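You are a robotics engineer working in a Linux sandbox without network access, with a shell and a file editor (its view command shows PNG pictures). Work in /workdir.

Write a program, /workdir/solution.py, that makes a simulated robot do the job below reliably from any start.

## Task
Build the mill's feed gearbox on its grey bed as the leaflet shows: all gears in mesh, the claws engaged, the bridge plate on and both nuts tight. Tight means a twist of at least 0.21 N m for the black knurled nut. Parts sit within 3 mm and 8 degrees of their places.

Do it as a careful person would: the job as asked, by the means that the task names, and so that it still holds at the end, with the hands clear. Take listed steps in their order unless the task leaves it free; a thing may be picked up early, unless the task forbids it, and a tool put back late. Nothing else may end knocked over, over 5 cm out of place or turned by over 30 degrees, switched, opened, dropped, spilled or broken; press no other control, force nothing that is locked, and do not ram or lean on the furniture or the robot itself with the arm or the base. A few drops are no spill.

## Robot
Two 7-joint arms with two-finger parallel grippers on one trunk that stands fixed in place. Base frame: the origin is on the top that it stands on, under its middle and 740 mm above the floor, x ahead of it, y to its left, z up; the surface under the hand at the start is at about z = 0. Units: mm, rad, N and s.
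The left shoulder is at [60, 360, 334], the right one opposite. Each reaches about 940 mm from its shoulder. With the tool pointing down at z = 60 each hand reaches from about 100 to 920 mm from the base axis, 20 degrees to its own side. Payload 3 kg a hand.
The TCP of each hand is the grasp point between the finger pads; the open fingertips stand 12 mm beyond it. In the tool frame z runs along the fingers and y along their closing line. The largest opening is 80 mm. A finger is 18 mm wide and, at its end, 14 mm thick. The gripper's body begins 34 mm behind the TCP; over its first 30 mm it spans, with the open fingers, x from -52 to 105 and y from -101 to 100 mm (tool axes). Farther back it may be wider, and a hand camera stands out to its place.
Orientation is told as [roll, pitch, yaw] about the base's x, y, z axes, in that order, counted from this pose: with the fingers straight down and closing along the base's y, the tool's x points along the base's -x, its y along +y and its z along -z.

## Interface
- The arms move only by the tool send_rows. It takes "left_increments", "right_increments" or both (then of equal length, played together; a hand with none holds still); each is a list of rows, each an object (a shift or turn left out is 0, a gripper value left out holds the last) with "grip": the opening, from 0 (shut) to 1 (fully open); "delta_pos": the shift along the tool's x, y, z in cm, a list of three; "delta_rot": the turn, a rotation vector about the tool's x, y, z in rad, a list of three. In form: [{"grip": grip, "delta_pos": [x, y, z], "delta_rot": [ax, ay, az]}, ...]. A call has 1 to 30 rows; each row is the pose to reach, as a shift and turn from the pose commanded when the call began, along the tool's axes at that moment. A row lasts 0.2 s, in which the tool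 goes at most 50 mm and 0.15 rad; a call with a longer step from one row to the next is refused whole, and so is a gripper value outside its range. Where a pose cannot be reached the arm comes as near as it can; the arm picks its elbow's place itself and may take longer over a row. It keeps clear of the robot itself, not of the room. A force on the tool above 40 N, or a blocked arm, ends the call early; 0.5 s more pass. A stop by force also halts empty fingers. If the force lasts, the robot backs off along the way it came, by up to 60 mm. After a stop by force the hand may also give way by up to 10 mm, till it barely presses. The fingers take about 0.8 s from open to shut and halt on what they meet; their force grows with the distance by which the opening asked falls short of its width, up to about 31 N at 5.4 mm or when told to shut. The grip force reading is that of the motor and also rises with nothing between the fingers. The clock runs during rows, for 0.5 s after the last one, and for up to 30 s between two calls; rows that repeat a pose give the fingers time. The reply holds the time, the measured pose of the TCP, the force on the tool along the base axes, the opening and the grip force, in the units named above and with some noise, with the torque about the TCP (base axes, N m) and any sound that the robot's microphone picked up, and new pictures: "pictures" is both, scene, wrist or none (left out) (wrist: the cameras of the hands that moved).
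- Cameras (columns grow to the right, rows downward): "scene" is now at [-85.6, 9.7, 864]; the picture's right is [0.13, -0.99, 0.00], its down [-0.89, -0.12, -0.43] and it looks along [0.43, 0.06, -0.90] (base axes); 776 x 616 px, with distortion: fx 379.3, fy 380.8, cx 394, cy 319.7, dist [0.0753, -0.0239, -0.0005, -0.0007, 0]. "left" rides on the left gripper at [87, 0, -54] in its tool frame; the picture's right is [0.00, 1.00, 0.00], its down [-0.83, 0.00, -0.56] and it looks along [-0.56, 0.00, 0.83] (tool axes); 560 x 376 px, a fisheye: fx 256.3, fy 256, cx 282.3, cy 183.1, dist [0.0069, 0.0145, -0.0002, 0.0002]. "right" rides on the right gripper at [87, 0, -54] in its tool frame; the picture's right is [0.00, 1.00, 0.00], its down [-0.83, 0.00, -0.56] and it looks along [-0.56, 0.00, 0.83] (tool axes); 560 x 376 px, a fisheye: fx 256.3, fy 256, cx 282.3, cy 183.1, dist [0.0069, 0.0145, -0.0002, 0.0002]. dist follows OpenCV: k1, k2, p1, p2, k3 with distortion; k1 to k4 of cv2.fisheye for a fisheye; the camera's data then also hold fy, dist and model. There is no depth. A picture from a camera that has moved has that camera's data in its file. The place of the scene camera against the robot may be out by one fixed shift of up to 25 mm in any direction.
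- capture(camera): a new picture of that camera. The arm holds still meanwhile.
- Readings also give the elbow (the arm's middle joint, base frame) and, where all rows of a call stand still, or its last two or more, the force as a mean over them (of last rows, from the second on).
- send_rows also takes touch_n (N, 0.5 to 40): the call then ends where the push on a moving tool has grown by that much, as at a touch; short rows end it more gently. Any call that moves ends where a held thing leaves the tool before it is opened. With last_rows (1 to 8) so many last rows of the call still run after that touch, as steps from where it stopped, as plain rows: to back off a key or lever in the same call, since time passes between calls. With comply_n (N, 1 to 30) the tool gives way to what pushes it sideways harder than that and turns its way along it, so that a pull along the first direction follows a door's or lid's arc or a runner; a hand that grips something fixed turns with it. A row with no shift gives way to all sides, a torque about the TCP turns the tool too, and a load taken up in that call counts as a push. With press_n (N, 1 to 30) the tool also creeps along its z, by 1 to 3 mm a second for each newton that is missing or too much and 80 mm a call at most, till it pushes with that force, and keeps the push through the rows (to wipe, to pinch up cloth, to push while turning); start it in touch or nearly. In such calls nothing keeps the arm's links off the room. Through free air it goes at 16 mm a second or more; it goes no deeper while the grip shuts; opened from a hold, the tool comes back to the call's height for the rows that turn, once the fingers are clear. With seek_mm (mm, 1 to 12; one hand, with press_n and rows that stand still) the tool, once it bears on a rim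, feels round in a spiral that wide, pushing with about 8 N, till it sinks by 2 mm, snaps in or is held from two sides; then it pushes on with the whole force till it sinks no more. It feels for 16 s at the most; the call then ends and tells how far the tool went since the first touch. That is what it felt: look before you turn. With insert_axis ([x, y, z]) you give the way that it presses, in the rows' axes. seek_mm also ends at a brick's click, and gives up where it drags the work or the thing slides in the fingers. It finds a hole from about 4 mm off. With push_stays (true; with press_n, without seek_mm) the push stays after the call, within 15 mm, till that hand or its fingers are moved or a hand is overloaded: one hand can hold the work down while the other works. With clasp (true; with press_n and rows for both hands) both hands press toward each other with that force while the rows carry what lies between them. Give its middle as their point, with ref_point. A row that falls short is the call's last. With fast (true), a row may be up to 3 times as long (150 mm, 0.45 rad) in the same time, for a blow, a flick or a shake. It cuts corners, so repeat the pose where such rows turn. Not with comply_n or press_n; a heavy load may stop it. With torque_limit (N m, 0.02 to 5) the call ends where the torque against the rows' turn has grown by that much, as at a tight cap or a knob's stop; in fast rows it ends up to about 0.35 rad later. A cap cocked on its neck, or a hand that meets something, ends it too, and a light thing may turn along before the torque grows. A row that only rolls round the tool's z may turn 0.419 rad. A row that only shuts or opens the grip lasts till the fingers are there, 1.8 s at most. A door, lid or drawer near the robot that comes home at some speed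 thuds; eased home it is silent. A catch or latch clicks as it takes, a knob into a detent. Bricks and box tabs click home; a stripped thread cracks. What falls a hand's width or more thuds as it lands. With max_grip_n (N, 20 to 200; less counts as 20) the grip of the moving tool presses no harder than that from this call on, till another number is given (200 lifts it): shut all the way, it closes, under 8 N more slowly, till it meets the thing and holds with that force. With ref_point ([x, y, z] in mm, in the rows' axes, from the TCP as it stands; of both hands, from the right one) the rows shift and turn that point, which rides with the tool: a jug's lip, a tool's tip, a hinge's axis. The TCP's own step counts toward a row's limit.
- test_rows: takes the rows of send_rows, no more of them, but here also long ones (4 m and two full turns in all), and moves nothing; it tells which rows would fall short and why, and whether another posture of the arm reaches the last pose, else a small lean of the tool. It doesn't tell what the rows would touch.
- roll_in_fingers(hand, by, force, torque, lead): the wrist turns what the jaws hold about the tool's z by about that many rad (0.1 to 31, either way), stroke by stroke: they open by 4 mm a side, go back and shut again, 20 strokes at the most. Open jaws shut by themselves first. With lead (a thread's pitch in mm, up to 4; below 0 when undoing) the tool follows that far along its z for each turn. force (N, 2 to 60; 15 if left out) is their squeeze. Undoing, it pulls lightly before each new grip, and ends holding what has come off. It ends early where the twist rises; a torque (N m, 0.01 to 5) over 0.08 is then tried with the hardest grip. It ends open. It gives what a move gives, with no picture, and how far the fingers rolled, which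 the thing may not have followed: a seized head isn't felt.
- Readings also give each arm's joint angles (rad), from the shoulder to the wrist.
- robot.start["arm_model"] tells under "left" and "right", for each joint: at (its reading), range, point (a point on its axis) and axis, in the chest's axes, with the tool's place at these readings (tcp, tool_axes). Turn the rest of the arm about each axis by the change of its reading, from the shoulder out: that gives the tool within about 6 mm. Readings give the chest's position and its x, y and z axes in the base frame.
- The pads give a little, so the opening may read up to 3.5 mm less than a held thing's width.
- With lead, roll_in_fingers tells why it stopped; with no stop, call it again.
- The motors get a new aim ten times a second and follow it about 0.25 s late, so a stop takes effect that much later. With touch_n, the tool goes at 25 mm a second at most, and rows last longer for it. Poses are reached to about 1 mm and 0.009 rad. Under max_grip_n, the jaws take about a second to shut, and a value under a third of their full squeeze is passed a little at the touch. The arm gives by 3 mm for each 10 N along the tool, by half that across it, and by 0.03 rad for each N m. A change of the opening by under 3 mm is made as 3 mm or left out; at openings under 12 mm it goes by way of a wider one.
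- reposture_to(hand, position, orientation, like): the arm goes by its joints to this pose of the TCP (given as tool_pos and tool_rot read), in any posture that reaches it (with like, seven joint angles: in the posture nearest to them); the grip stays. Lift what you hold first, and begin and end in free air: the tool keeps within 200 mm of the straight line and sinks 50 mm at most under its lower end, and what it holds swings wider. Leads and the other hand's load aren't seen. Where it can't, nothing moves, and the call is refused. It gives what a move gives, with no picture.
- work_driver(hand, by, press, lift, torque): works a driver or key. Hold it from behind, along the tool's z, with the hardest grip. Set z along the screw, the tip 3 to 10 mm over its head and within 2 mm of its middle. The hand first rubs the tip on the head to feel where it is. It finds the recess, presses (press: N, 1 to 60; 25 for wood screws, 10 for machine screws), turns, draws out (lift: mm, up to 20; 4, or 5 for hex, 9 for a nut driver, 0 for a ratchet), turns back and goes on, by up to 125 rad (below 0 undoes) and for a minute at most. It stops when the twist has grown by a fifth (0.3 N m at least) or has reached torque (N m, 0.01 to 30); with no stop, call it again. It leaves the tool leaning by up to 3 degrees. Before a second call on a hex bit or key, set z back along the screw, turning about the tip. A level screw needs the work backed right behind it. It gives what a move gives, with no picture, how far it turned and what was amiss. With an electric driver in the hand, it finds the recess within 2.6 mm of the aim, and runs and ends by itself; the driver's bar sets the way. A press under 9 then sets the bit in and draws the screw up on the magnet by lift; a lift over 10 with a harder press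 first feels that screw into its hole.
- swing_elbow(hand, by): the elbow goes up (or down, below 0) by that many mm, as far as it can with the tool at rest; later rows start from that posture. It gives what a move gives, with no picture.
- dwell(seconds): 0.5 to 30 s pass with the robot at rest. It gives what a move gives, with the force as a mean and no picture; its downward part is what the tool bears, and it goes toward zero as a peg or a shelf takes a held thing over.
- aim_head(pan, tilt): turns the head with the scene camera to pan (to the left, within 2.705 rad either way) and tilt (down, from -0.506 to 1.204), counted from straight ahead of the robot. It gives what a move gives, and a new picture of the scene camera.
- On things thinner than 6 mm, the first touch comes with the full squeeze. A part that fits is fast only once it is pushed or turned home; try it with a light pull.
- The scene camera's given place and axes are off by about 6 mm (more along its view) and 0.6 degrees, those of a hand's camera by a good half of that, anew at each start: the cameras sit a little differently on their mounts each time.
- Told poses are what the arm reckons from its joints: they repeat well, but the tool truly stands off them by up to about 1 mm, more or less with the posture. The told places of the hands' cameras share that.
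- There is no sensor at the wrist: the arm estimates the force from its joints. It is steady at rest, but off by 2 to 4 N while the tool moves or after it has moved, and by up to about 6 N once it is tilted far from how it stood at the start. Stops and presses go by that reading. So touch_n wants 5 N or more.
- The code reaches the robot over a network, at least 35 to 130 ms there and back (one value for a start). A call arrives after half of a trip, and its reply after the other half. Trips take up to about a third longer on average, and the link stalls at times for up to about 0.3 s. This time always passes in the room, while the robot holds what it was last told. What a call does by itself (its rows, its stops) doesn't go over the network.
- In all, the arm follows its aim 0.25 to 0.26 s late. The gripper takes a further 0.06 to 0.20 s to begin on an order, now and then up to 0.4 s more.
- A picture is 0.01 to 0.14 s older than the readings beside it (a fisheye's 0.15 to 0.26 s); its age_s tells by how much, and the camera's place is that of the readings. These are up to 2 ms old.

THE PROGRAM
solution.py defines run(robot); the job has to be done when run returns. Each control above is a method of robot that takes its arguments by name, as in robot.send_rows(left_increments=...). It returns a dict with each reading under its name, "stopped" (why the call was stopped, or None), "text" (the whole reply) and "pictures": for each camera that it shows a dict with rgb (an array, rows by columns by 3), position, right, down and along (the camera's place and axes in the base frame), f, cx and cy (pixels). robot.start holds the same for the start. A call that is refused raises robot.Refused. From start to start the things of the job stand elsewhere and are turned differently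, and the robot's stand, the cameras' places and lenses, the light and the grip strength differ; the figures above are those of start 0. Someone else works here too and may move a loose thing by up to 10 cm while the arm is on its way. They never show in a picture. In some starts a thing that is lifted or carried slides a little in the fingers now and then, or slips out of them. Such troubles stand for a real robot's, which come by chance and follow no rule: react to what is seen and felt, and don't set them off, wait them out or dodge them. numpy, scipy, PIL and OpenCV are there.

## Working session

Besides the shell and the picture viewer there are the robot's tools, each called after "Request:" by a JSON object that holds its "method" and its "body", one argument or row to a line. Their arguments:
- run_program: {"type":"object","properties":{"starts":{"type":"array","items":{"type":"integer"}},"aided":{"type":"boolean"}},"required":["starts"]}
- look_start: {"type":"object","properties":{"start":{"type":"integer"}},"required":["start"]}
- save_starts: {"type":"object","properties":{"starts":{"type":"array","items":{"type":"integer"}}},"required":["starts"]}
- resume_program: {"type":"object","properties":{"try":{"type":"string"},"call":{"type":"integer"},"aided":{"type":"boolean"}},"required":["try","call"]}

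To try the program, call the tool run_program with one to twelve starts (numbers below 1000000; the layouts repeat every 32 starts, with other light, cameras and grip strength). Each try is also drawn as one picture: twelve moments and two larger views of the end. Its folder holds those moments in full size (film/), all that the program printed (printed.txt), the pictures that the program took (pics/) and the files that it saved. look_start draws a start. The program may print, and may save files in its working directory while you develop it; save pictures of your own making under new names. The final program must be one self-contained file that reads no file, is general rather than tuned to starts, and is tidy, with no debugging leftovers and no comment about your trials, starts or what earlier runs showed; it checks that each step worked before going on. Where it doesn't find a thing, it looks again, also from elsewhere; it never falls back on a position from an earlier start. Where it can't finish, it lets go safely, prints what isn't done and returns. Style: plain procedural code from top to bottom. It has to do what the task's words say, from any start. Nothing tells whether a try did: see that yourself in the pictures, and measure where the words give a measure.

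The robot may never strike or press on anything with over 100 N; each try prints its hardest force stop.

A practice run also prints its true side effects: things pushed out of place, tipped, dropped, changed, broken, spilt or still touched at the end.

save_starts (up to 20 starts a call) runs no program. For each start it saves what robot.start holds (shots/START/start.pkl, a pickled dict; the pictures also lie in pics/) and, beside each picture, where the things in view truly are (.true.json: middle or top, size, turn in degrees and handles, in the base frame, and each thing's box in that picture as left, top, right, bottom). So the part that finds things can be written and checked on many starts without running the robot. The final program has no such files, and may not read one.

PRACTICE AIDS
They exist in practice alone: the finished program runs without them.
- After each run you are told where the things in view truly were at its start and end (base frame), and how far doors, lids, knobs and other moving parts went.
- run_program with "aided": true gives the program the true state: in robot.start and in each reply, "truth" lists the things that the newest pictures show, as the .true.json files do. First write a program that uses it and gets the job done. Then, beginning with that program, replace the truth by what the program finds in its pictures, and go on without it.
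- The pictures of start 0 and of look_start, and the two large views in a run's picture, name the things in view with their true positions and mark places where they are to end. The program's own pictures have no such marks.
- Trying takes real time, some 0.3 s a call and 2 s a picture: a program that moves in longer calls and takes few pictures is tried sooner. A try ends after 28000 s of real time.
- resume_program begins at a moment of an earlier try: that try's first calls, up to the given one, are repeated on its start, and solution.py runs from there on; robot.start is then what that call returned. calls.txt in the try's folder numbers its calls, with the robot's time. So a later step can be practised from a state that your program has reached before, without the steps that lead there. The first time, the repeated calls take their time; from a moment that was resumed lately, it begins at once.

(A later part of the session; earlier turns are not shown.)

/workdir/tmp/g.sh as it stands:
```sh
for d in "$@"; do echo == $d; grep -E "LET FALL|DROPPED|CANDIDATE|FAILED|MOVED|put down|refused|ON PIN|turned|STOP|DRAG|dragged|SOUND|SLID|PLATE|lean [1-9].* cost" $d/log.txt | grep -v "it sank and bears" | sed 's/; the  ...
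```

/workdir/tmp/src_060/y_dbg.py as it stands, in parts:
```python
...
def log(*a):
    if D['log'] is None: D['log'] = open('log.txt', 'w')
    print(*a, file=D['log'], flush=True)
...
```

View /workdir/runs/060_start176/film.png

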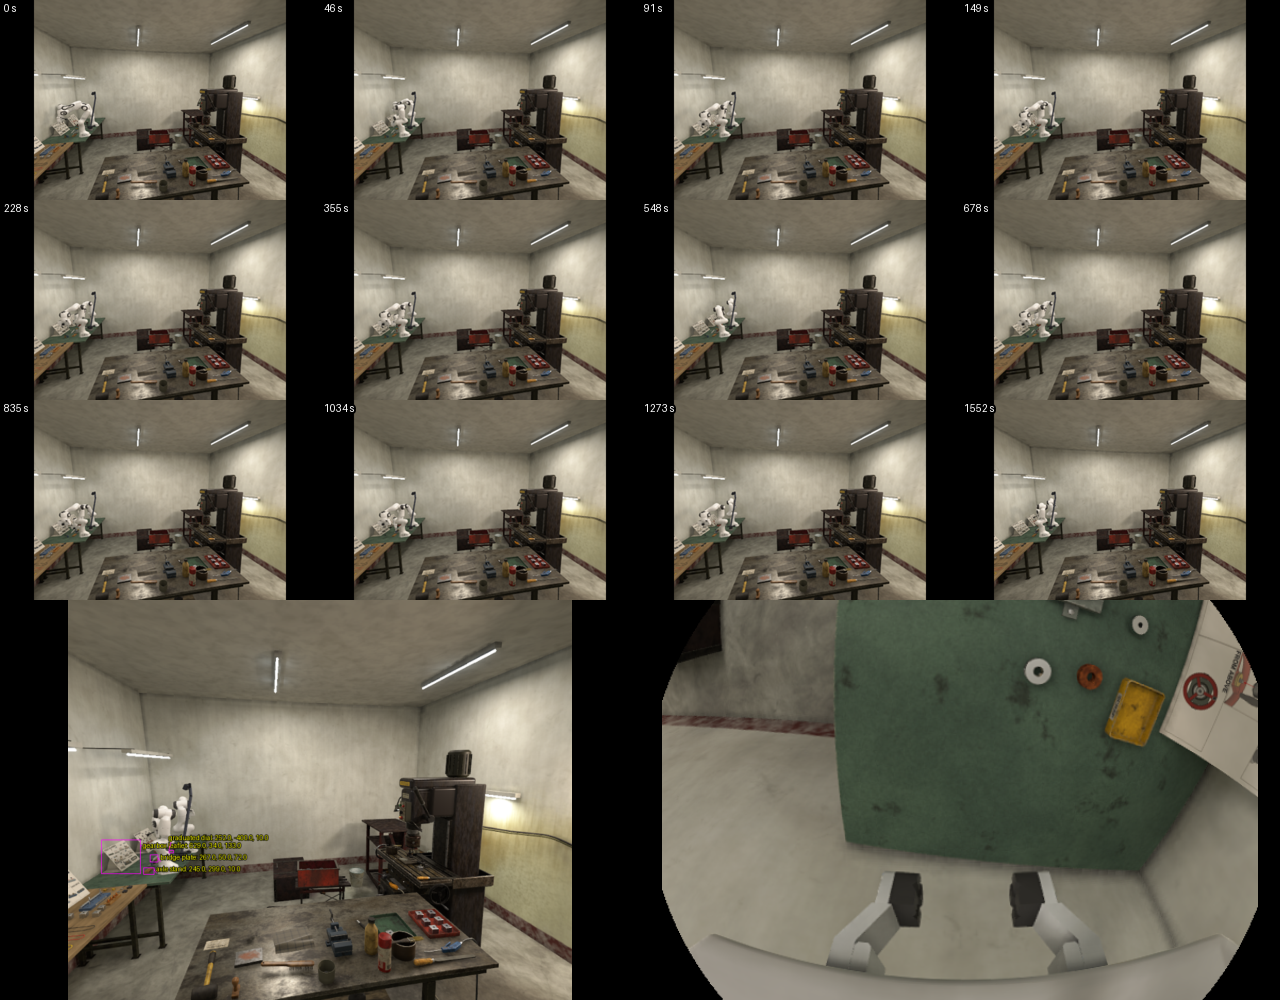

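```bash
cd /workdir && for s in 154 156 171 174 176 178 179 182 184 189 190 191; do d=runs/060_start$s; echo $s $(ls $d | wc -l) $(du -sm $d | cut -f1) $(wc -l < $d/log.txt) $(tail -1 $d/log.txt | cut -c1-80); done; df -h /workdir | tail -1; du -sh runs; cat runs/060_start176/printed.txt; ls runs/060_start176 | head -30
```

```text
154 92 83 311 SAVE step16 t 1765.7
156 96 86 449 SAVE step16 t 1865.6
171 86 79 263 SAVE step16 t 1451.3
174 97 87 279 SAVE step16 t 1673.6
176 86 78 277 SAVE step16 t 1549.8
178 99 86 300 SAVE step16 t 1796.5
179 120 105 473 SAVE step16 t 2477.9
182 88 78 222 SAVE step16 t 1537.8
184 98 88 281 SAVE step16 t 1661.3
189 97 89 291 SAVE step16 t 1640.1
190 89 78 358 SAVE step16 t 1796.6
191 88 80 280 SAVE step16 t 1679.7
/dev/vda        252G   12G   70G  15% /
11G	runs
The gearbox is built.
calls.txt
film
film.png
log.txt
pics
printed.txt
solution.py
step1.state
step10.state
step11.state
step12.state
step13.state
step14.state
step15.state
step16.state
step2.state
step3.state
step4.state
step5.state
step6.state
step7.state
step8.state
step9.state
survey.state
v000_v.pkl
v001_v.pkl
v002_v.pkl
v003_v.pkl
v004_v.pkl
v005_v.pkl
```

```bash
cd /workdir && grep -c turned runs/060_start{176,179,189,190,191}/log.txt; tail -32 runs/060_start176/log.txt | cut -c1-200; grep -B8 -A6 "passed its limit" runs/060_start189/log.txt | cut -c1-220;  grep -B12 -A8 "passed its limit" runs/060_start174/log.txt | grep -v "try lean" | cut -c1-220
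```

```text
runs/060_start176/log.txt:2
runs/060_start179/log.txt:2
runs/060_start189/log.txt:2
runs/060_start190/log.txt:2
runs/060_start191/log.txt:2
   stroke 3.00 [266.8 157.6  95.5]  [-0.9, 0.2, 0.1] [0.2, -0.15, -0.1] 24.1
   stroke 3.00 [266.8 157.3  94.7]  [-1.9, 0.4, 0.3] [-0.04, -0.25, -0.19] 23.9
   stroke 3.01 [267.2 157.6  94.3]  [-1.6, -0.8, 0.1] [0.08, -0.18, -0.01] 24.1
   tighten 1 [29.4, 29.4, 29.4, 29.4, 29.4, 29.4, 29.4, 29.4, 29.4, 29.4, 29.4, 29.4, 29.4, 29.4, 29.4, 29.4, 29.4, 29.4, 29.4, 29.4, 29.4, 29.4, 29.4, 29.4, 29.4, 29.4, 29.4, 29.4, 29.0, 28.7, 28.7, 
   tighten 4 [29.4, 29.0, 28.7, 29.4, 29.4, 29.4, 29.4, 29.0, 29.0, 29.4, 29.4, 29.4, 29.0, 28.7, 29.0, 29.4, 29.4, 29.4, 29.0, 28.7, 29.0, 29.4, 29.4, 29.4, 29.0, 28.7, 29.0, 29.4, 29.7, 29.4, 29.0, 
   turned 39.0 5
SAVE step15 t 1266.8
('nut', -115.0, 78.0) left (0.0, 0.0, 0.0, 43.0, 0, 0.0, 0.0) [454.   229.98   0.  ] lean 0.00 cost 2.5 True t 1266.8
   fit nut [454.3  231.58   0.  ] moved [0.3 1.6 0. ] 0.00 score 0.80 truth 0.9
      try lean 0.00 yaw 0.00 floor 0 [454.3  231.58   8.5 ] filled 0.78 [0.8] [0.41] spread 0.0 => 1.19
      try lean 1.57 yaw 2.88 floor 0 [452.2  232.78  14.6 ] filled 0.75 [0.43] [0.11] spread 0.0 => 0.80
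      try lean 3.14 yaw 0.00 floor 0 [453.5  231.88   8.5 ] filled 0.76 [0.42] [0.16] spread 0.0 => 0.81
      try lean 1.57 yaw 6.02 floor 0 [447.9  234.08  14.6 ] filled 0.73 [0.42] [0.16] spread 0.0 => 0.83
   grip left width 29.0 [-0.2  -0.48  0.3 ]
   down [ 0.16 -0.2  85.  ] stopped in row 6 ( [-1.1, -1.4, -0.8]
   stroke 3.00 [267.3 -57.  101.9]  [2.1, -1.0, -1.9] [0.33, -0.2, 0.16] 40.8
   pull True [0. 0. 0.] [-0.6, -0.4, -1.3]
   stroke 3.01 [266.8 -57.1 101.6]  [0.4, -0.6, -0.3] [0.15, -0.31, 0.17] 24.7
   stroke 3.01 [267.1 -57.1 100.9]  [-0.6, 0.1, 0.6] [0.13, -0.16, 0.06] 24.4
   stroke 3.01 [267.3 -56.8  99.9]  [2.7, -1.3, 0.0] [0.2, -0.1, 0.15] 24.5
   stroke 3.00 [266.7 -57.2  99.5]  [-0.2, -0.5, -0.5] [0.25, -0.24, 0.24] 24.0
   stroke 3.00 [266.6 -57.2  99. ]  [-0.1, 0.3, -0.3] [0.0, -0.21, 0.21] 24.2
   stroke 3.00 [267.1 -57.   98.6]  [-0.6, -0.6, -0.5] [0.09, -0.14, 0.24] 24.4
   stroke 3.01 [267.5 -56.8  98.1]  [1.8, -1.3, -1.3] [0.22, -0.03, 0.22] 24.0
   stroke 3.00 [267.3 -57.   96.9]  [2.3, 0.2, -1.4] [0.06, -0.42, 0.12] 27.2
   stroke 3.00 [267.1 -57.   96.5]  [3.2, -0.1, -0.2] [0.06, -0.21, 0.17] 24.7
   stroke 3.00 [267.3 -57.   96. ]  [-0.3, 0.7, -1.3] [-0.07, -0.16, -0.04] 24.5
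   stroke 3.00 [267.6 -57.   95.4]  [1.7, -1.4, -0.9] [0.14, -0.2, 0.04] 24.4
   tighten 0 [28.7, 28.7, 28.7, 28.7, 28.7, 28.7, 28.7, 28.7, 28.7, 28.7, 28.7, 28.7, 28.7, 28.7, 28.7, 28.7, 28.7, 28.7, 28.7, 28.7, 28.7, 28.7, 28.7, 28.7, 28.7, 28.7, 28.7, 28.7, 28.7, 28.7, 28.7, 
   tighten 5 [29.4, 29.4, 29.0, 28.7, 28.7, 29.0, 29.4, 29.4, 29.4, 29.0, 28.7, 29.0, 29.4, 29.4, 29.4, 29.0, 28.7, 29.0, 29.4, 29.7, 29.4, 29.0, 28.7, 29.0, 29.4, 29.4, 29.4, 29.0, 28.7, 29.0, 29.4, 
   turned 39.0 5
SAVE step16 t 1549.8
      try lean 1.57 yaw 2.36 floor 0 [504.2  212.11  14.6 ] filled 0.76 [0.45] [0.13] spread 0.0 => 0.83
      try lean 3.14 yaw 0.00 floor 0 [504.5  211.51   8.5 ] filled 0.79 [0.43] [0.16] spread 0.0 => 0.85
      try lean 1.57 yaw 6.02 floor 0 [499.2  214.91  14.6 ] filled 0.77 [0.45] [0.19] spread 0.0 => 0.91
   grip left width 29.4 [ 0.   -0.61  0.3 ]
   down [-0.11  0.05 84.9 ] stopped in row 5 ( [-2.0, -0.2, 1.0]
   stroke 3.01 [266.8  57.3 101.7]  [-8.0, 0.9, 1.4] [-0.18, 0.05, 0.16] 31.3
   pull True [0. 0. 0.] [-4.5, 0.6, 0.6]
   stroke 3.00 [265.4  57.  101.4]  [-14.9, 1.4, 2.9] [-0.02, 0.0, 0.18] 30.8
   STOP send_rows stopped in row 17 (left hand): the force on the tool passed its limit at 40 N (the readings are from after the stop); the commanded pose is now the me [array([ 145.4, -852.6,  379.8]), array([266.9,  56
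   stroke 1.73 [266.9  56.7 100.9] stopped in row 17 (left hand): the force [-1.7, -0.1, 0.6] [-0.06, 0.08, 0.24] 31.2
   stroke 3.01 [266.7  57.3 100. ]  [-5.4, -0.1, -0.5] [-0.01, -0.17, 0.06] 31.0
   stroke 3.01 [266.7  57.3  98.8]  [-4.0, 0.7, 0.7] [-0.13, 0.09, 0.24] 31.0
   stroke 3.00 [267.   57.3  99.1]  [-3.3, 0.4, 1.0] [0.1, 0.25, 0.18] 30.9
   stroke 3.00 [266.4  57.4  98.2]  [-3.2, 1.6, 1.0] [0.0, 0.11, 0.25] 30.5
   stroke 3.00 [267.8  57.4  97.7]  [0.6, 0.5, 0.0] [-0.11, -0.03, 0.21] 30.9
   down [ 0.26 -0.09 19.5 ]  [-0.1, 0.0, 4.1]
   felt [-0.11  0.08 20.1 ] stopped in row 3 ( [-0.5, 0.5, 0.5]
   FELT pillar tilt 0.0 0.1 likely -0.5
SAVE step13 t 990.6
('plate', -7.5, 68.0) right (0.0, 0.0, 0.0, 44.0, 20, 0.0, 0.0) [88.   59.48  0.  ] lean 0.00 cost 4.5 True t 990.6
   test_rows right [88.42 79.47 13.5 ] row 1, 2 (row 1: the arm would meet the robot's body; short by 6.0 mm and 0.017 rad; another posture of the ar
('plate', -7.5, 68.0) right (0.0, 3.141592653589793, 0.0, 44.0, -20, 0.0, 0.0) [88.   59.48  0.  ] lean 0.00 cost 10.7 True t 994.9
   test_rows right [88.42 79.47 13.5 ] row 1, 2 (row 1: the arm would meet the robot's body; short by 10.0 mm and 0.017 rad; another posture of the a
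('plate', -7.5, 68.0) right (0.0, 0.0, 0.0, 44.0, 40, 0.0, 0.0) [88.   59.48  0.  ] lean 0.00 cost 25.3 True t 1000.8
   plate holes [ 60.    7.5 -45.  107.5] [0.06 0.19 0.  ]
   TOUCHED 0.0 [-0.25 -0.28  9.  ] True
   TOUCHED 0.9 [-0.75  0.42  9.1 ] True
   STOP send_rows stopped in row 6 (right hand): the force on the tool passed its limit at 40 N (the readings are from after the stop); the commanded pose is now the me [array([89.4, 99.5, 22.5]), array([144.7, 852.8, 38
   TOUCHED -0.9 [ 0.85 -0.68  9.  ] True
   TOUCHED 1.8 [-1.95  0.02  9.3 ] True
   TOUCHED -1.8 [ 1.45 -0.18  9.  ] True
   PICK FAILED [ 1.55 -0.28 13.  ] None 44.1
('plate', -7.5, 68.0) right (0.0, 3.141592653589793, 0.0, 44.0, -40, 0.0, 0.0) [88.14 60.18  0.  ] lean 0.00 cost 31.8 True t 1036.4
   gone plate [88.14 60.18  0.  ] 0.18 -> 0.71 [114.14   8.18   0.  ] err 60.5
   MOVED plate err 2.3
('plate', -7.5, 68.0) right (0.0, 3.141592653589793, 0.0, 44.0, -60, 0.0, 0.0) [114.14   8.18   0.  ] lean 0.00 cost 9.1 True t 1049.2
```

```bash
cd /workdir && for s in 154 156 171 174 176 178 179 182 184 189 190 191; do echo $s $(grep -c refused runs/060_start$s/log.txt) $(grep -c "way not clear" runs/060_start$s/log.txt); done; grep -B3 -A3 refused runs/060_start191/log.txt | cut -c1-260 | head -60; N=300 bash tmp/g.sh runs/060_start{176,179,189,190,191} | grep -v refused | cut -c1-160
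```

```text
154 0 3
156 0 20
171 0 9
174 0 3
176 36 10
178 18 8
179 88 62
182 0 7
184 8 18
189 49 15
190 85 28
191 54 9
   FELT axle tilt 0.0 0.1 likely 0.1
SAVE step1 t 215.7
('axle', 0.0, 5.0) right (0.0, 0.0, 0.0, 24.0, 0, 0.0, 0.0) [300.   375.62   6.  ] lean 0.00 cost 3.7 True t 215.7
   refused right [314.1 210.5 195.4] [354.49 375.62 195.  ] [ 1.07  0.39  0.09  1.92 -0.04  0.84 -0.58] [ 1.23  1.02 -0.08  0.83  0.07  1.29 -0.6 ] it found no way there; nothing moved
   refused right [239.3  23.7 279.6] [354.49 375.62 195.  ] [ 1.2  -0.31 -0.06  2.55 -0.03  0.9  -0.6 ] [ 1.23  1.02 -0.08  0.83  0.07  1.29 -0.6 ] it found no way there; nothing moved
   refused right [239.4  23.6 279.5] [354.49 375.62 195.  ] [ 1.18 -0.31 -0.04  2.55 -0.02  0.9   0.  ] [ 1.23  1.02 -0.08  0.83  0.07  1.29 -0.6 ] it found no way there; nothing moved
   refused right [238.2  30.3 280. ] [354.49 375.62 195.  ] [ 0.97 -0.29  0.17  2.53  0.06  0.91 -0.1 ] [ 1.23  1.02 -0.08  0.83  0.07  1.29 -0.6 ] it found no way there; nothing moved
   refused right [237.9  29.7 279.8] [354.49 375.62 195.  ] [ 1.2  -0.29 -0.06  2.53 -0.02  0.9  -0.61] [ 1.23  1.02 -0.08  0.83  0.07  1.29 -0.6 ] it found no way there; nothing moved
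   refused right [239.1  23.6 400. ] [354.49 375.62 195.  ] [ 1.18 -0.42 -0.04  2.33 -0.02  1.23 -0.62] [ 1.23  1.02 -0.08  0.83  0.07  1.29 -0.6 ] it found no way there; nothing moved
   refused right [239.2  23.4 399.9] [354.49 375.62 195.  ] [ 1.15 -0.42 -0.01  2.33 -0.01  1.23 -0.01] [ 1.23  1.02 -0.08  0.83  0.07  1.29 -0.6 ] it found no way there; nothing moved
   refused right [238.2  29.9 399.4] [354.49 375.62 195.  ] [ 0.96 -0.41  0.16  2.31  0.07  1.23 -0.1 ] [ 1.23  1.02 -0.08  0.83  0.07  1.29 -0.6 ] it found no way there; nothing moved
   refused right [238.3  29.9 399.9] [354.49 375.62 195.  ] [ 1.19 -0.41 -0.04  2.32 -0.02  1.23 -0.61] [ 1.23  1.02 -0.08  0.83  0.07  1.29 -0.6 ] it found no way there; nothing moved
   no posture right [300.   375.62  69.  ] 1.57
   no posture right [300.   375.62  69.  ] -3.93
   no posture right [300.   375.62  69.  ] -4.19
   no posture right [300.   375.62  69.  ] 1.31
   no posture right [300.   375.62  69.  ] 1.05
   refused right [238.3  29.9 399.9] [354.49 375.62 195.  ] [ 1.19 -0.41 -0.04  2.32 -0.02  1.23 -0.61] [ 1.2   1.02 -0.02  0.83  0.01  1.29 -3.2 ] it found no way there; nothing moved
   refused right [239.4  21.8 280. ] [354.49 375.62 195.  ] [ 1.21 -0.31 -0.08  2.55 -0.03  0.9  -0.61] [ 1.2   1.02 -0.02  0.83  0.01  1.29 -3.2 ] it found no way there; nothing moved
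   refused right [239.1  21.8 279.9] [354.49 375.62 195.  ] [ 1.16 -0.31 -0.03  2.55 -0.01  0.9  -0.  ] [ 1.2   1.02 -0.02  0.83  0.01  1.29 -3.2 ] it found no way there; nothing moved
   refused right [238.   29.8 279.4] [354.49 375.62 195.  ] [ 0.97 -0.29  0.17  2.53  0.06  0.9  -0.1 ] [ 1.2   1.02 -0.02  0.83  0.01  1.29 -3.2 ] it found no way there; nothing moved
   refused right [238.2  29.8 279.6] [354.49 375.62 195.  ] [ 1.29 -0.29 -0.15  2.53 -0.05  0.9  -3.2 ] [ 1.2   1.02 -0.02  0.83  0.01  1.29 -3.2 ] it found no way there; nothing moved
   refused right [239.1  21.8 400.3] [354.49 375.62 195.  ] [ 1.19 -0.43 -0.06  2.34 -0.02  1.23 -0.62] [ 1.2   1.02 -0.02  0.83  0.01  1.29 -3.2 ] it found no way there; nothing moved
   refused right [238.9  21.9 400. ] [354.49 375.62 195.  ] [ 1.12 -0.43  0.01  2.34  0.01  1.23 -0.02] [ 1.2   1.02 -0.02  0.83  0.01  1.29 -3.2 ] it found no way there; nothing moved
   refused right [238.7  30.1 399.2] [354.49 375.62 195.  ] [ 0.96 -0.41  0.15  2.31  0.07  1.23 -0.11] [ 1.2   1.02 -0.02  0.83  0.01  1.29 -3.2 ] it found no way there; nothing moved
   refused right [237.8  30.  400.2] [354.49 375.62 195.  ] [ 1.29 -0.41 -0.13  2.32 -0.05  1.23 -3.2 ] [ 1.2   1.02 -0.02  0.83  0.01  1.29 -3.2 ] it found no way there; nothing moved
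   no posture right [300.   375.62  69.  ] -3.67
   no posture right [300.   375.62  69.  ] -1.57
   refused right [237.8  30.  400.2] [354.49 375.62 195.  ] [ 1.29 -0.41 -0.13  2.32 -0.05  1.23 -3.2 ] [ 1.14  1.02  0.12  0.83 -0.1   1.29 -2.9 ] it found no way there; nothing moved
   refused right [239.4  22.1 279.8] [354.49 375.62 195.  ] [ 1.28 -0.32 -0.14  2.55 -0.05  0.9  -3.21] [ 1.14  1.02  0.12  0.83 -0.1   1.29 -2.9 ] it found no way there; nothing moved
   refused right [239.3  22.  279.4] [354.49 375.62 195.  ] [ 1.15 -0.31 -0.02  2.55 -0.01  0.9  -0.  ] [ 1.14  1.02  0.12  0.83 -0.1   1.29 -2.9 ] it found no way there; nothing moved
   refused right [238.2  29.6 280.3] [354.49 375.62 195.  ] [ 0.96 -0.3   0.17  2.53  0.07  0.9  -0.09] [ 1.14  1.02  0.12  0.83 -0.1   1.29 -2.9 ] it found no way there; nothing moved
   refused right [237.8  29.7 279.5] [354.49 375.62 195.  ] [ 1.07 -0.29  0.07  2.53  0.02  0.9  -3.  ] [ 1.14  1.02  0.12  0.83 -0.1   1.29 -2.9 ] it found no way there; nothing moved
   refused right [239.2  22.2 400.4] [354.49 375.62 195.  ] [ 1.28 -0.43 -0.13  2.33 -0.06  1.24 -3.2 ] [ 1.14  1.02  0.12  0.83 -0.1   1.29 -2.9 ] it found no way there; nothing moved
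   refused right [239.1  21.6 399.6] [354.49 375.62 195.  ] [ 1.1  -0.43  0.02  2.34  0.01  1.23 -0.02] [ 1.14  1.02  0.12  0.83 -0.1   1.29 -2.9 ] it found no way there; nothing moved
   refused right [237.9  30.3 399.8] [354.49 375.62 195.  ] [ 0.97 -0.41  0.15  2.31  0.07  1.23 -0.1 ] [ 1.14  1.02  0.12  0.83 -0.1   1.29 -2.9 ] it found no way there; nothing moved
   refused right [238.2  30.  399.5] [354.49 375.62 195.  ] [ 1.08 -0.41  0.05  2.32  0.02  1.23 -3.  ] [ 1.14  1.02  0.12  0.83 -0.1   1.29 -2.9 ] it found no way there; nothing moved
   no posture right [300.   375.62  69.  ] -0.52
   no posture right [300.   375.62  69.  ] -0.79
('axle', 0.0, 5.0) right (0.2, 0.0, 0.0, 24.0, -13, 0.0, 0.0) [290.91 414.57   6.  ] lean 0.00 cost 6.4 True t 278.9
   refused right [238.2  30.  399.5] [349.81 414.57 195.  ] [ 1.08 -0.41  0.05  2.32  0.02  1.23 -3.  ] [ 1.25  1.   -0.07  0.92  0.08  1.02 -3.2 ] it found no way there; nothing moved
   refused right [239.   22.5 279.9] [349.81 414.57 195.  ] [ 1.08 -0.31  0.05  2.55  0.02  0.9  -3.  ] [ 1.25  1.   -0.07  0.92  0.08  1.02 -3.2 ] it found no way there; nothing moved
   refused right [239.1  22.  279.7] [349.81 414.57 195.  ] [ 1.16 -0.31 -0.03  2.55 -0.01  0.9   0.  ] [ 1.25  1.   -0.07  0.92  0.08  1.02 -3.2 ] it found no way there; nothing moved
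   refused right [237.8  33.3 279.8] [349.81 414.57 195.  ] [ 0.99 -0.28  0.15  2.52  0.05  0.9  -0.1 ] [ 1.25  1.   -0.07  0.92  0.08  1.02 -3.2 ] it found no way there; nothing moved
   refused right [237.9  33.1 279.8] [349.81 414.57 195.  ] [ 1.31 -0.38 -0.17  2.67 -0.07  0.65 -3.19] [ 1.25  1.   -0.07  0.92  0.08  1.02 -3.2 ] it found no way there; nothing moved
   refused right [238.6  22.1 399.9] [349.81 414.57 195.  ] [ 1.11 -0.43  0.02  2.33  0.01  1.23 -3.  ] [ 1.25  1.   -0.07  0.92  0.08  1.02 -3.2 ] it found no way there; nothing moved
   refused right [239.1  21.5 399.8] [349.81 414.57 195.  ] [ 1.12 -0.43  0.01  2.33  0.    1.23 -0.01] [ 1.25  1.   -0.07  0.92  0.08  1.02 -3.2 ] it found no way there; nothing moved
   refused right [237.9  33.4 400. ] [349.81 414.57 195.  ] [ 1.02 -0.4   0.11  2.31  0.05  1.23 -0.11] [ 1.25  1.   -0.07  0.92  0.08  1.02 -3.2 ] it found no way there; nothing moved
   refused right [237.7  33.2 399.7] [349.81 414.57 195.  ] [ 1.26 -0.52 -0.11  2.46 -0.05  1.   -3.2 ] [ 1.25  1.   -0.07  0.92  0.08  1.02 -3.2 ] it found no way there; nothing moved
   refused right [237.7  33.2 399.7] [349.81 414.57 195.  ] [ 1.26 -0.52 -0.11  2.46 -0.05  1.   -3.2 ] [ 1.1   1.02  0.21  0.9  -0.13  1.04 -3.4 ] it found no way there; nothing moved
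   refused right [239.2  22.8 279.8] [349.81 414.57 195.  ] [ 1.29 -0.41 -0.17  2.69 -0.07  0.65 -3.2 ] [ 1.1   1.02  0.21  0.9  -0.13  1.04 -3.4 ] it found no way there; nothing moved
   refused right [239.2  22.6 279.3] [349.81 414.57 195.  ] [ 1.16 -0.31 -0.03  2.55 -0.01  0.9  -0.01] [ 1.1   1.02  0.21  0.9  -0.13  1.04 -3.4 ] it found no way there; nothing moved
   refused right [237.5  33.4 279.8] [349.81 414.57 195.  ] [ 1.   -0.28  0.14  2.52  0.05  0.91 -0.11] [ 1.1   1.02  0.21  0.9  -0.13  1.04 -3.4 ] it found no way there; nothing moved
   refused right [237.8  33.4 280. ] [349.81 414.57 195.  ] [ 1.54 -0.4  -0.43  2.66 -0.14  0.67 -3.41] [ 1.1   1.02  0.21  0.9  -0.13  1.04 -3.4 ] it found no way there; nothing moved
   refused right [239.7  22.6 400.2] [349.81 414.57 195.  ] [ 1.28 -0.55 -0.13  2.48 -0.06  1.   -3.2 ] [ 1.1   1.02  0.21  0.9  -0.13  1.04 -3.4 ] it found no way there; nothing moved
   refused right [239.   23.4 400.2] [349.81 414.57 195.  ] [ 1.13 -0.43  0.01  2.33  0.    1.23 -0.02] [ 1.1   1.02  0.21  0.9  -0.13  1.04 -3.4 ] it found no way there; nothing moved
   refused right [238.2  33.5 399.8] [349.81 414.57 195.  ] [ 1.02 -0.4   0.11  2.31  0.05  1.23 -0.11] [ 1.1   1.02  0.21  0.9  -0.13  1.04 -3.4 ] it found no way there; nothing moved
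   refused right [237.1  33.2 400. ] [349.81 414.57 195.  ] [ 1.49 -0.53 -0.32  2.45 -0.12  1.02 -3.4 ] [ 1.1   1.02  0.21  0.9  -0.13  1.04 -3.4 ] it found no way there; nothing moved
   refused right [237.1  33.2 400. ] [349.81 414.57 195.  ] [ 1.49 -0.53 -0.32  2.45 -0.12  1.02 -3.4 ] [ 1.26  1.01 -0.07  0.9   0.01  1.03 -2.9 ] it found no way there; nothing moved
   refused right [238.8  23.  279.7] [349.81 414.57 195.  ] [ 1.54 -0.43 -0.44  2.68 -0.17  0.68 -3.4 ] [ 1.26  1.01 -0.07  0.9   0.01  1.03 -2.9 ] it found no way there; nothing moved
== runs/060_start176
 turned 39.0 5
 turned 39.0 5
== runs/060_start179
 put down plate [ 399.83 -101.67 0. ] yaw 4.71 lean 0.00 cost 2.1 z 0.0
 CANDIDATE bush [414. 180. 0.] 1.42 [404.4 111.8 23.5] lean 0.00 yaw 0.00 truly [([405.0, 111.0, 24.0], 0)]
 STOP send_rows the held thing left the tool
DROPPED steel gear [ 364.67 -409.69 178.9 ] 680.2 the held thing left the tool
 CANDIDATE steel gear [ 364.67 -409.69 0. ] 1.03 [ 369.87 -411.69 11.5 ] lean 0.00 yaw 0.00 truly [([369.0, -411.0, 12.0], 0)]
 STOP reposture_to stopped (left hand): the held thing left the tool
DROPPED pillar [249.07 22.06 175.1 ] 1071.5 stopped (left hand): the held thing left the tool
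 CANDIDATE pillar [249.07 22.06 0. ] 1.08 [200.97 -5.64 10. ] lean 1.57 yaw 1.75 truly [([201.0, -6.0, 10.0], 90)]
('pillar', -115.0, 20.0) left (0.0, 3.14, 0.6, 22.0, -20, 0.0, 0.0) [205.31 -29.25 10. ] lean 1.57 cost 79.2 False t 1087.8
 put down pillar [439.62 97.96 10. ] yaw 1.84 lean 1.57 cost 1.0 z 10.0
 CANDIDATE pillar [433.2 121.09 0. ] 1.17 [431.4 113.59 10. ] lean 1.57 yaw 1.83 truly [([432.0, 113.0, 10.0], 90)]
('pillar', -115.0, 20.0) right (-0.42, 3.14, 0.0, 34.0, -36, 0.0, 0.0) [437.61 90.41 10. ] lean 1.57 cost 14.2 True t 1141.5
('pillar', -115.0, 20.0) right (-0.35, 3.14, 0.0, 34.0, -37, 0.0, 0.0) [437.61 90.41 10. ] lean 1.57 cost 29.0 True t 1179.5
('pillar', -115.0, 20.0) right (-0.45, 3.14, 0.0, 34.0, -35, 0.0, 0.0) [437.61 90.41 10. ] lean 1.57 cost 44.3 True t 1219.8
('pillar', -115.0, 20.0) right (-0.35, 3.14, 0.0, 22.0, -37, 0.0, 0.0) [437.61 90.41 10. ] lean 1.57 cost 65.0 True t 1259.9
('pillar', -115.0, 20.0) left (0.0, 1.57, 0.0, 62.0, 1, 0.0, 0.0) [437.61 90.41 10. ] lean 1.57 cost 72.8 False t 1300.1
 put down pillar [440.94 117.41 10. ] yaw 1.84 lean 1.57 cost 1.2 z 10.0
 CANDIDATE pillar [434.52 140.53 0. ] 1.12 [432.82 141.53 10. ] lean 1.57 yaw 1.83 truly [([433.0, 141.0, 10.0], 90)]
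('pillar', -115.0, 20.0) right (-0.42, 3.14, 0.0, 34.0, -36, 0.0, 0.0) [439.04 118.35 10. ] lean 1.57 cost 14.4 True t 1360.1
('pillar', -115.0, 20.0) right (-0.35, 3.14, 0.0, 34.0, -37, 0.0, 0.0) [439.04 118.35 10. ] lean 1.57 cost 29.3 True t 1398.8
('pillar', -115.0, 20.0) right (-0.45, 3.14, 0.0, 34.0, -35, 0.0, 0.0) [439.04 118.35 10. ] lean 1.57 cost 44.5 True t 1438.5
('pillar', -115.0, 20.0) right (-0.35, 3.14, 0.0, 22.0, -37, 0.0, 0.0) [439.04 118.35 10. ] lean 1.57 cost 65.3 True t 1477.7
('pillar', -115.0, 20.0) left (0.0, 1.57, 0.0, 62.0, 1, 0.0, 0.0) [439.04 118.35 10. ] lean 1.57 cost 72.7 False t 1517.4
 put down pillar [440.33 138.56 10. ] yaw 1.84 lean 1.57 cost 1.2 z 10.0
 CANDIDATE pillar [433.91 161.69 0. ] 1.13 [434.41 162.49 10. ] lean 1.57 yaw 1.87 truly [([435.0, 162.0, 10.0], 90)]
('pillar', -115.0, 20.0) right (-0.35, 3.14, 0.0, 34.0, -37, 0.0, 0.0) [441.55 139.57 10. ] lean 1.57 cost 15.1 True t 1578.4
('pillar', -115.0, 20.0) right (-0.42, 3.14, 0.0, 34.0, -36, 0.0, 0.0) [441.55 139.57 10. ] lean 1.57 cost 30.4 True t 1616.6
('pillar', -115.0, 20.0) right (-0.45, 3.14, 0.0, 34.0, -35, 0.0, 0.0) [441.55 139.57 10. ] lean 1.57 cost 45.5 True t 1651.5
('pillar', -115.0, 20.0) right (-0.35, 3.14, 0.0, 22.0, -37, 0.0, 0.0) [441.55 139.57 10. ] lean 1.57 cost 66.1 True t 1670.6
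('pillar', -115.0, 20.0) left (0.0, 1.57, 0.0, 62.0, 1, 0.0, 0.0) [441.55 139.57 10. ] lean 1.57 cost 72.7 False t 1693.5
 put down pillar [440.09 157.66 10. ] yaw 1.84 lean 1.57 cost 1.1 z 10.0
 CANDIDATE pillar [433.67 180.79 0. ] 1.14 [436.27 181.49 10. ] lean 1.57 yaw 1.65 truly [([437.0, 181.0, 10.0], 90)]
('pillar', -115.0, 20.0) right (-0.42, 3.14, 0.0, 34.0, -36, 0.0, 0.0) [438.19 157.57 10. ] lean 1.57 cost 14.1 True t 1751.6
 turned 39.0 7
 turned 39.0 5
== runs/060_start189
 CANDIDATE bush [150. -4.79 0. ] 0.28 [203.9 -51.59 10.26] lean 1.67 yaw 3.26 truly [([175.0, 75.0, 24.0], 0)]
 CANDIDATE bush [174. 74.21 0. ] 1.44 [173.9 75.21 23.5 ] lean 0.00 yaw 0.00 truly [([175.0, 75.0, 24.0], 0)]
 STOP send_rows the force on the tool passed its limit at 40 N (the readings are from after the stop)
 turned 39.0 5
 turned 39.0 11
== runs/060_start190
 turned 39.0 6
 put down nut [ 400.37 -212.33 0. ] yaw 0.00 lean 0.00 cost 5.5 z 0.0
 turned 39.0 6
== runs/060_start191
 turned 39.0 5
 turned 39.0 7
```

```bash
cd /workdir && python3 - <<'E'
import glob,re,collections,numpy as np
c=collections.Counter(); J={}
for f in sorted(glob.glob('runs/060_*/log.txt')+glob.glob('runs/058_*/log.txt')):
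    for l in open(f):
        if 'refused' in l:
            a=[np.array(x.split(),float) for x in re.findall(r'\[([^\]]*)\]',l)[:4]]
            k=(f[5:17],l.split()[1],tuple(a[1].round()),tuple(a[3].round(1)),l.split(']')[4][:30].strip())
            c[k]+=1
for k,n in c.items():
    if n>=3: print(n,k[0],k[1],np.array(k[2]),np.array(k[3]),k[4][:14])
print([ (n,k[0],k[1],[int(v) for v in k[2]]) for k,n in c.items() if n<3])
E
```

```text
4 058_start163 left [ 346. -432.  195.] [ 1.2  1.   0.   1.   0.   0.8 -0.1] it found no wa
9 058_start163 left [ 346. -432.  195.] [ 1.2  1.  -0.   1.  -0.   0.8  0.1] it found no wa
9 058_start163 left [ 348. -426.  195.] [ 1.2  0.9  0.   1.1  0.   0.8 -0.1] it found no wa
9 058_start163 left [ 348. -425.  195.] [ 1.2  0.9  0.1  1.1  0.   0.8 -0.3] it found no wa
9 058_start163 left [ 348. -426.  195.] [ 1.2  0.9 -0.   1.1 -0.   0.8  0.1] it found no wa
9 058_start163 left [ 348. -426.  195.] [ 1.2  0.9 -0.   1.1 -0.1  0.8  0.3] it found no wa
9 058_start163 left [ 363. -421.  195.] [ 1.2  0.9 -0.   1.1 -0.1  0.8  0.2] it found no wa
9 058_start163 left [ 361. -418.  195.] [ 1.2  0.9 -0.1  1.1 -0.1  0.8  0.4] it found no wa
9 058_start163 left [ 359. -416.  195.] [ 1.4  1.  -0.3  1.1  0.1  0.8  0.5] it found no wa
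9 058_start163 left [ 356. -414.  195.] [ 1.4  1.  -0.3  1.1  0.   0.9  0.7] it found no wa
9 058_start163 left [ 346. -433.  195.] [ 1.1  1.   0.1  1.  -0.   0.8 -0.3] it found no wa
9 058_start163 left [ 345. -437.  195.] [ 1.2  1.   0.1  1.  -0.   0.8 -0.1] it found no wa
9 058_start163 left [ 347. -430.  195.] [ 1.1  1.   0.1  1.   0.1  0.8 -0.5] it found no wa
9 058_start163 left [ 344. -440.  195.] [ 1.3  1.  -0.1  1.   0.1  0.8  0. ] it found no wa
9 058_start163 left [ 361. -418.  195.] [ 1.3  0.9 -0.2  1.1  0.   0.8 -2.8] it found no wa
9 058_start163 left [ 358. -415.  195.] [ 1.3  0.9 -0.1  1.1 -0.2  0.8 -2.5] it found no wa
9 058_start163 left [ 355. -413.  195.] [ 1.4  1.  -0.3  1.   0.   0.9 -2.4] it found no wa
9 058_start163 left [ 363. -421.  195.] [ 1.3  1.  -0.1  1.1  0.1  0.8 -3. ] it found no wa
9 058_start163 left [ 346. -432.  195.] [ 1.3  0.9 -0.   1.3  0.   0.4  0. ] it found no wa
9 058_start163 left [ 346. -432.  195.] [ 1.2  0.9  0.1  1.3  0.   0.4 -0.2] it found no wa
9 058_start163 left [ 346. -432.  195.] [ 1.4  0.9 -0.2  1.3  0.1  0.4  0.2] it found no wa
9 058_start163 left [ 346. -432.  195.] [ 1.1  0.9  0.2  1.3  0.   0.5 -0.4] it found no wa
9 058_start163 left [ 346. -432.  195.] [ 1.2  0.9  0.   1.2  0.   0.6 -0.1] it found no wa
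9 058_start163 left [ 346. -432.  195.] [ 1.3  0.9 -0.   1.2 -0.   0.6  0.1] it found no wa
9 058_start163 left [ 346. -432.  195.] [ 1.1  0.9  0.2  1.2  0.   0.6 -0.3] it found no wa
9 058_start163 left [ 346. -432.  195.] [ 1.3  0.9 -0.1  1.2 -0.   0.6  0.3] it found no wa
9 060_start176 right [354. 382. 195.] [ 1.2  1.1  0.1  0.7 -0.   1.3 -0.6] it found no wa
9 060_start176 right [354. 382. 195.] [ 1.2  1.1  0.   0.7 -0.   1.3 -1.4] it found no wa
9 060_start176 right [354. 382. 195.] [ 1.2  1.1 -0.   0.7  0.   1.3 -0.1] it found no wa
9 060_start176 right [354. 382. 195.] [ 1.2  1.1 -0.1  0.7  0.1  1.3 -0.9] it found no wa
9 060_start178 right [355. 360. 195.] [ 1.3  0.9 -0.1  1.   0.1  1.2 -1.6] it found no wa
9 060_start178 right [355. 360. 195.] [ 1.2  0.9 -0.1  1.   0.1  1.2 -2.1] it found no wa
4 060_start179 right [427. 131. 195.] [ 2.   1.2 -1.4  1.6  0.8  1.4  1.8] it found no wa
18 060_start179 right [427. 131. 195.] [ 2.   1.1 -1.4  1.7  0.8  1.4  1.8] it found no wa
9 060_start179 right [427. 131. 195.] [ 2.   1.2 -1.4  1.6  0.8  1.5  1.8] it found no wa
3 060_start179 right [428. 159. 195.] [ 2.   1.3 -1.4  1.5  0.9  1.6  1.8] it found no wa
18 060_start179 right [428. 159. 195.] [ 2.   1.2 -1.4  1.6  0.9  1.5  1.8] it found no wa
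5 060_start179 right [428. 159. 195.] [ 2.   1.3 -1.5  1.5  0.9  1.6  1.8] it found no wa
13 060_start179 right [429. 180. 195.] [ 1.9  1.2 -1.4  1.5  0.9  1.5  1.8] it found no wa
5 060_start179 right [429. 180. 195.] [ 1.9  1.3 -1.4  1.4  0.9  1.6  1.8] it found no wa
6 060_start179 right [429. 180. 195.] [ 1.9  1.4 -1.5  1.4  0.9  1.6  1.8] it found no wa
7 060_start184 right [318. 216. 195.] [ 2.4  0.8 -1.2  2.2  0.   0.2 -1.9] it found no wa
13 060_start189 left [ 355. -365.  195.] [ 1.2  1.  -0.   1.   0.   1.2 -0.6] it found no wa
18 060_start189 left [ 355. -365.  195.] [ 1.2  1.  -0.   1.   0.   1.2  0.2] it found no wa
18 060_start189 left [ 355. -365.  195.] [ 1.2  1.  -0.1  1.   0.1  1.2 -0.1] it found no wa
9 060_start190 left [ 344. -441.  195.] [ 1.2  1.   0.   1.   0.1  0.8 -0.3] it found no wa
9 060_start190 left [ 344. -441.  195.] [ 1.1  1.   0.2  0.9 -0.1  0.9 -0.4] it found no wa
9 060_start190 left [ 342. -447.  195.] [ 1.2  1.1  0.1  0.8  0.1  0.9 -0.5] it found no wa
9 060_start190 left [ 343. -444.  195.] [ 1.   1.1  0.3  0.8 -0.1  1.  -0.6] it found no wa
9 060_start190 left [ 344. -441.  195.] [ 1.3  1.  -0.   1.  -0.   0.8  0.2] it found no wa
9 060_start190 left [ 345. -438.  195.] [ 1.3  1.  -0.   1.  -0.1  0.8  0.4] it found no wa
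9 060_start190 left [ 343. -442.  195.] [ 1.2  1.  -0.   1.  -0.   0.8 -3. ] it found no wa
9 060_start190 left [ 344. -439.  195.] [ 1.3  1.  -0.   1.  -0.1  0.8 -2.8] it found no wa
9 060_start190 left [ 345. -436.  195.] [ 1.3  1.  -0.   1.  -0.2  0.9 -2.6] it found no wa
9 060_start191 right [354. 376. 195.] [ 1.2  1.  -0.1  0.8  0.1  1.3 -0.6] it found no wa
9 060_start191 right [354. 376. 195.] [ 1.2  1.  -0.   0.8  0.   1.3 -3.2] it found no wa
9 060_start191 right [354. 376. 195.] [ 1.1  1.   0.1  0.8 -0.1  1.3 -2.9] it found no wa
9 060_start191 right [350. 415. 195.] [ 1.2  1.  -0.1  0.9  0.1  1.  -3.2] it found no wa
9 060_start191 right [350. 415. 195.] [ 1.1  1.   0.2  0.9 -0.1  1.  -3.4] it found no wa
9 060_start191 right [350. 415. 195.] [ 1.3  1.  -0.1  0.9  0.   1.  -2.9] it found no wa
[(1, '058_start135', 'left', [438, 152, 195]), (1, '058_start135', 'left', [240, 8, 195]), (1, '058_start163', 'left', [255, -60, 195]), (1, '060_start179', 'right', [323, -196, 195]), (1, '060_start179', 'right', [478, -315, 280]), (1, '060_start179', 'right', [297, -13, 400]), (1, '060_start179', 'right', [297, -13, 400]), (2, '060_start179', 'right', [354, -263, 195]), (1, '060_start179', 'right', [294, -11, 280]), (1, '060_start184', 'right', [420, -144, 280]), (1, '060_start190', 'right', [463, -479, 280]), (1, '060_start190', 'right', [445, -191, 280]), (1, '060_start190', 'right', [463, -479, 400]), (1, '060_start190', 'right', [463, -479, 400])]
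```

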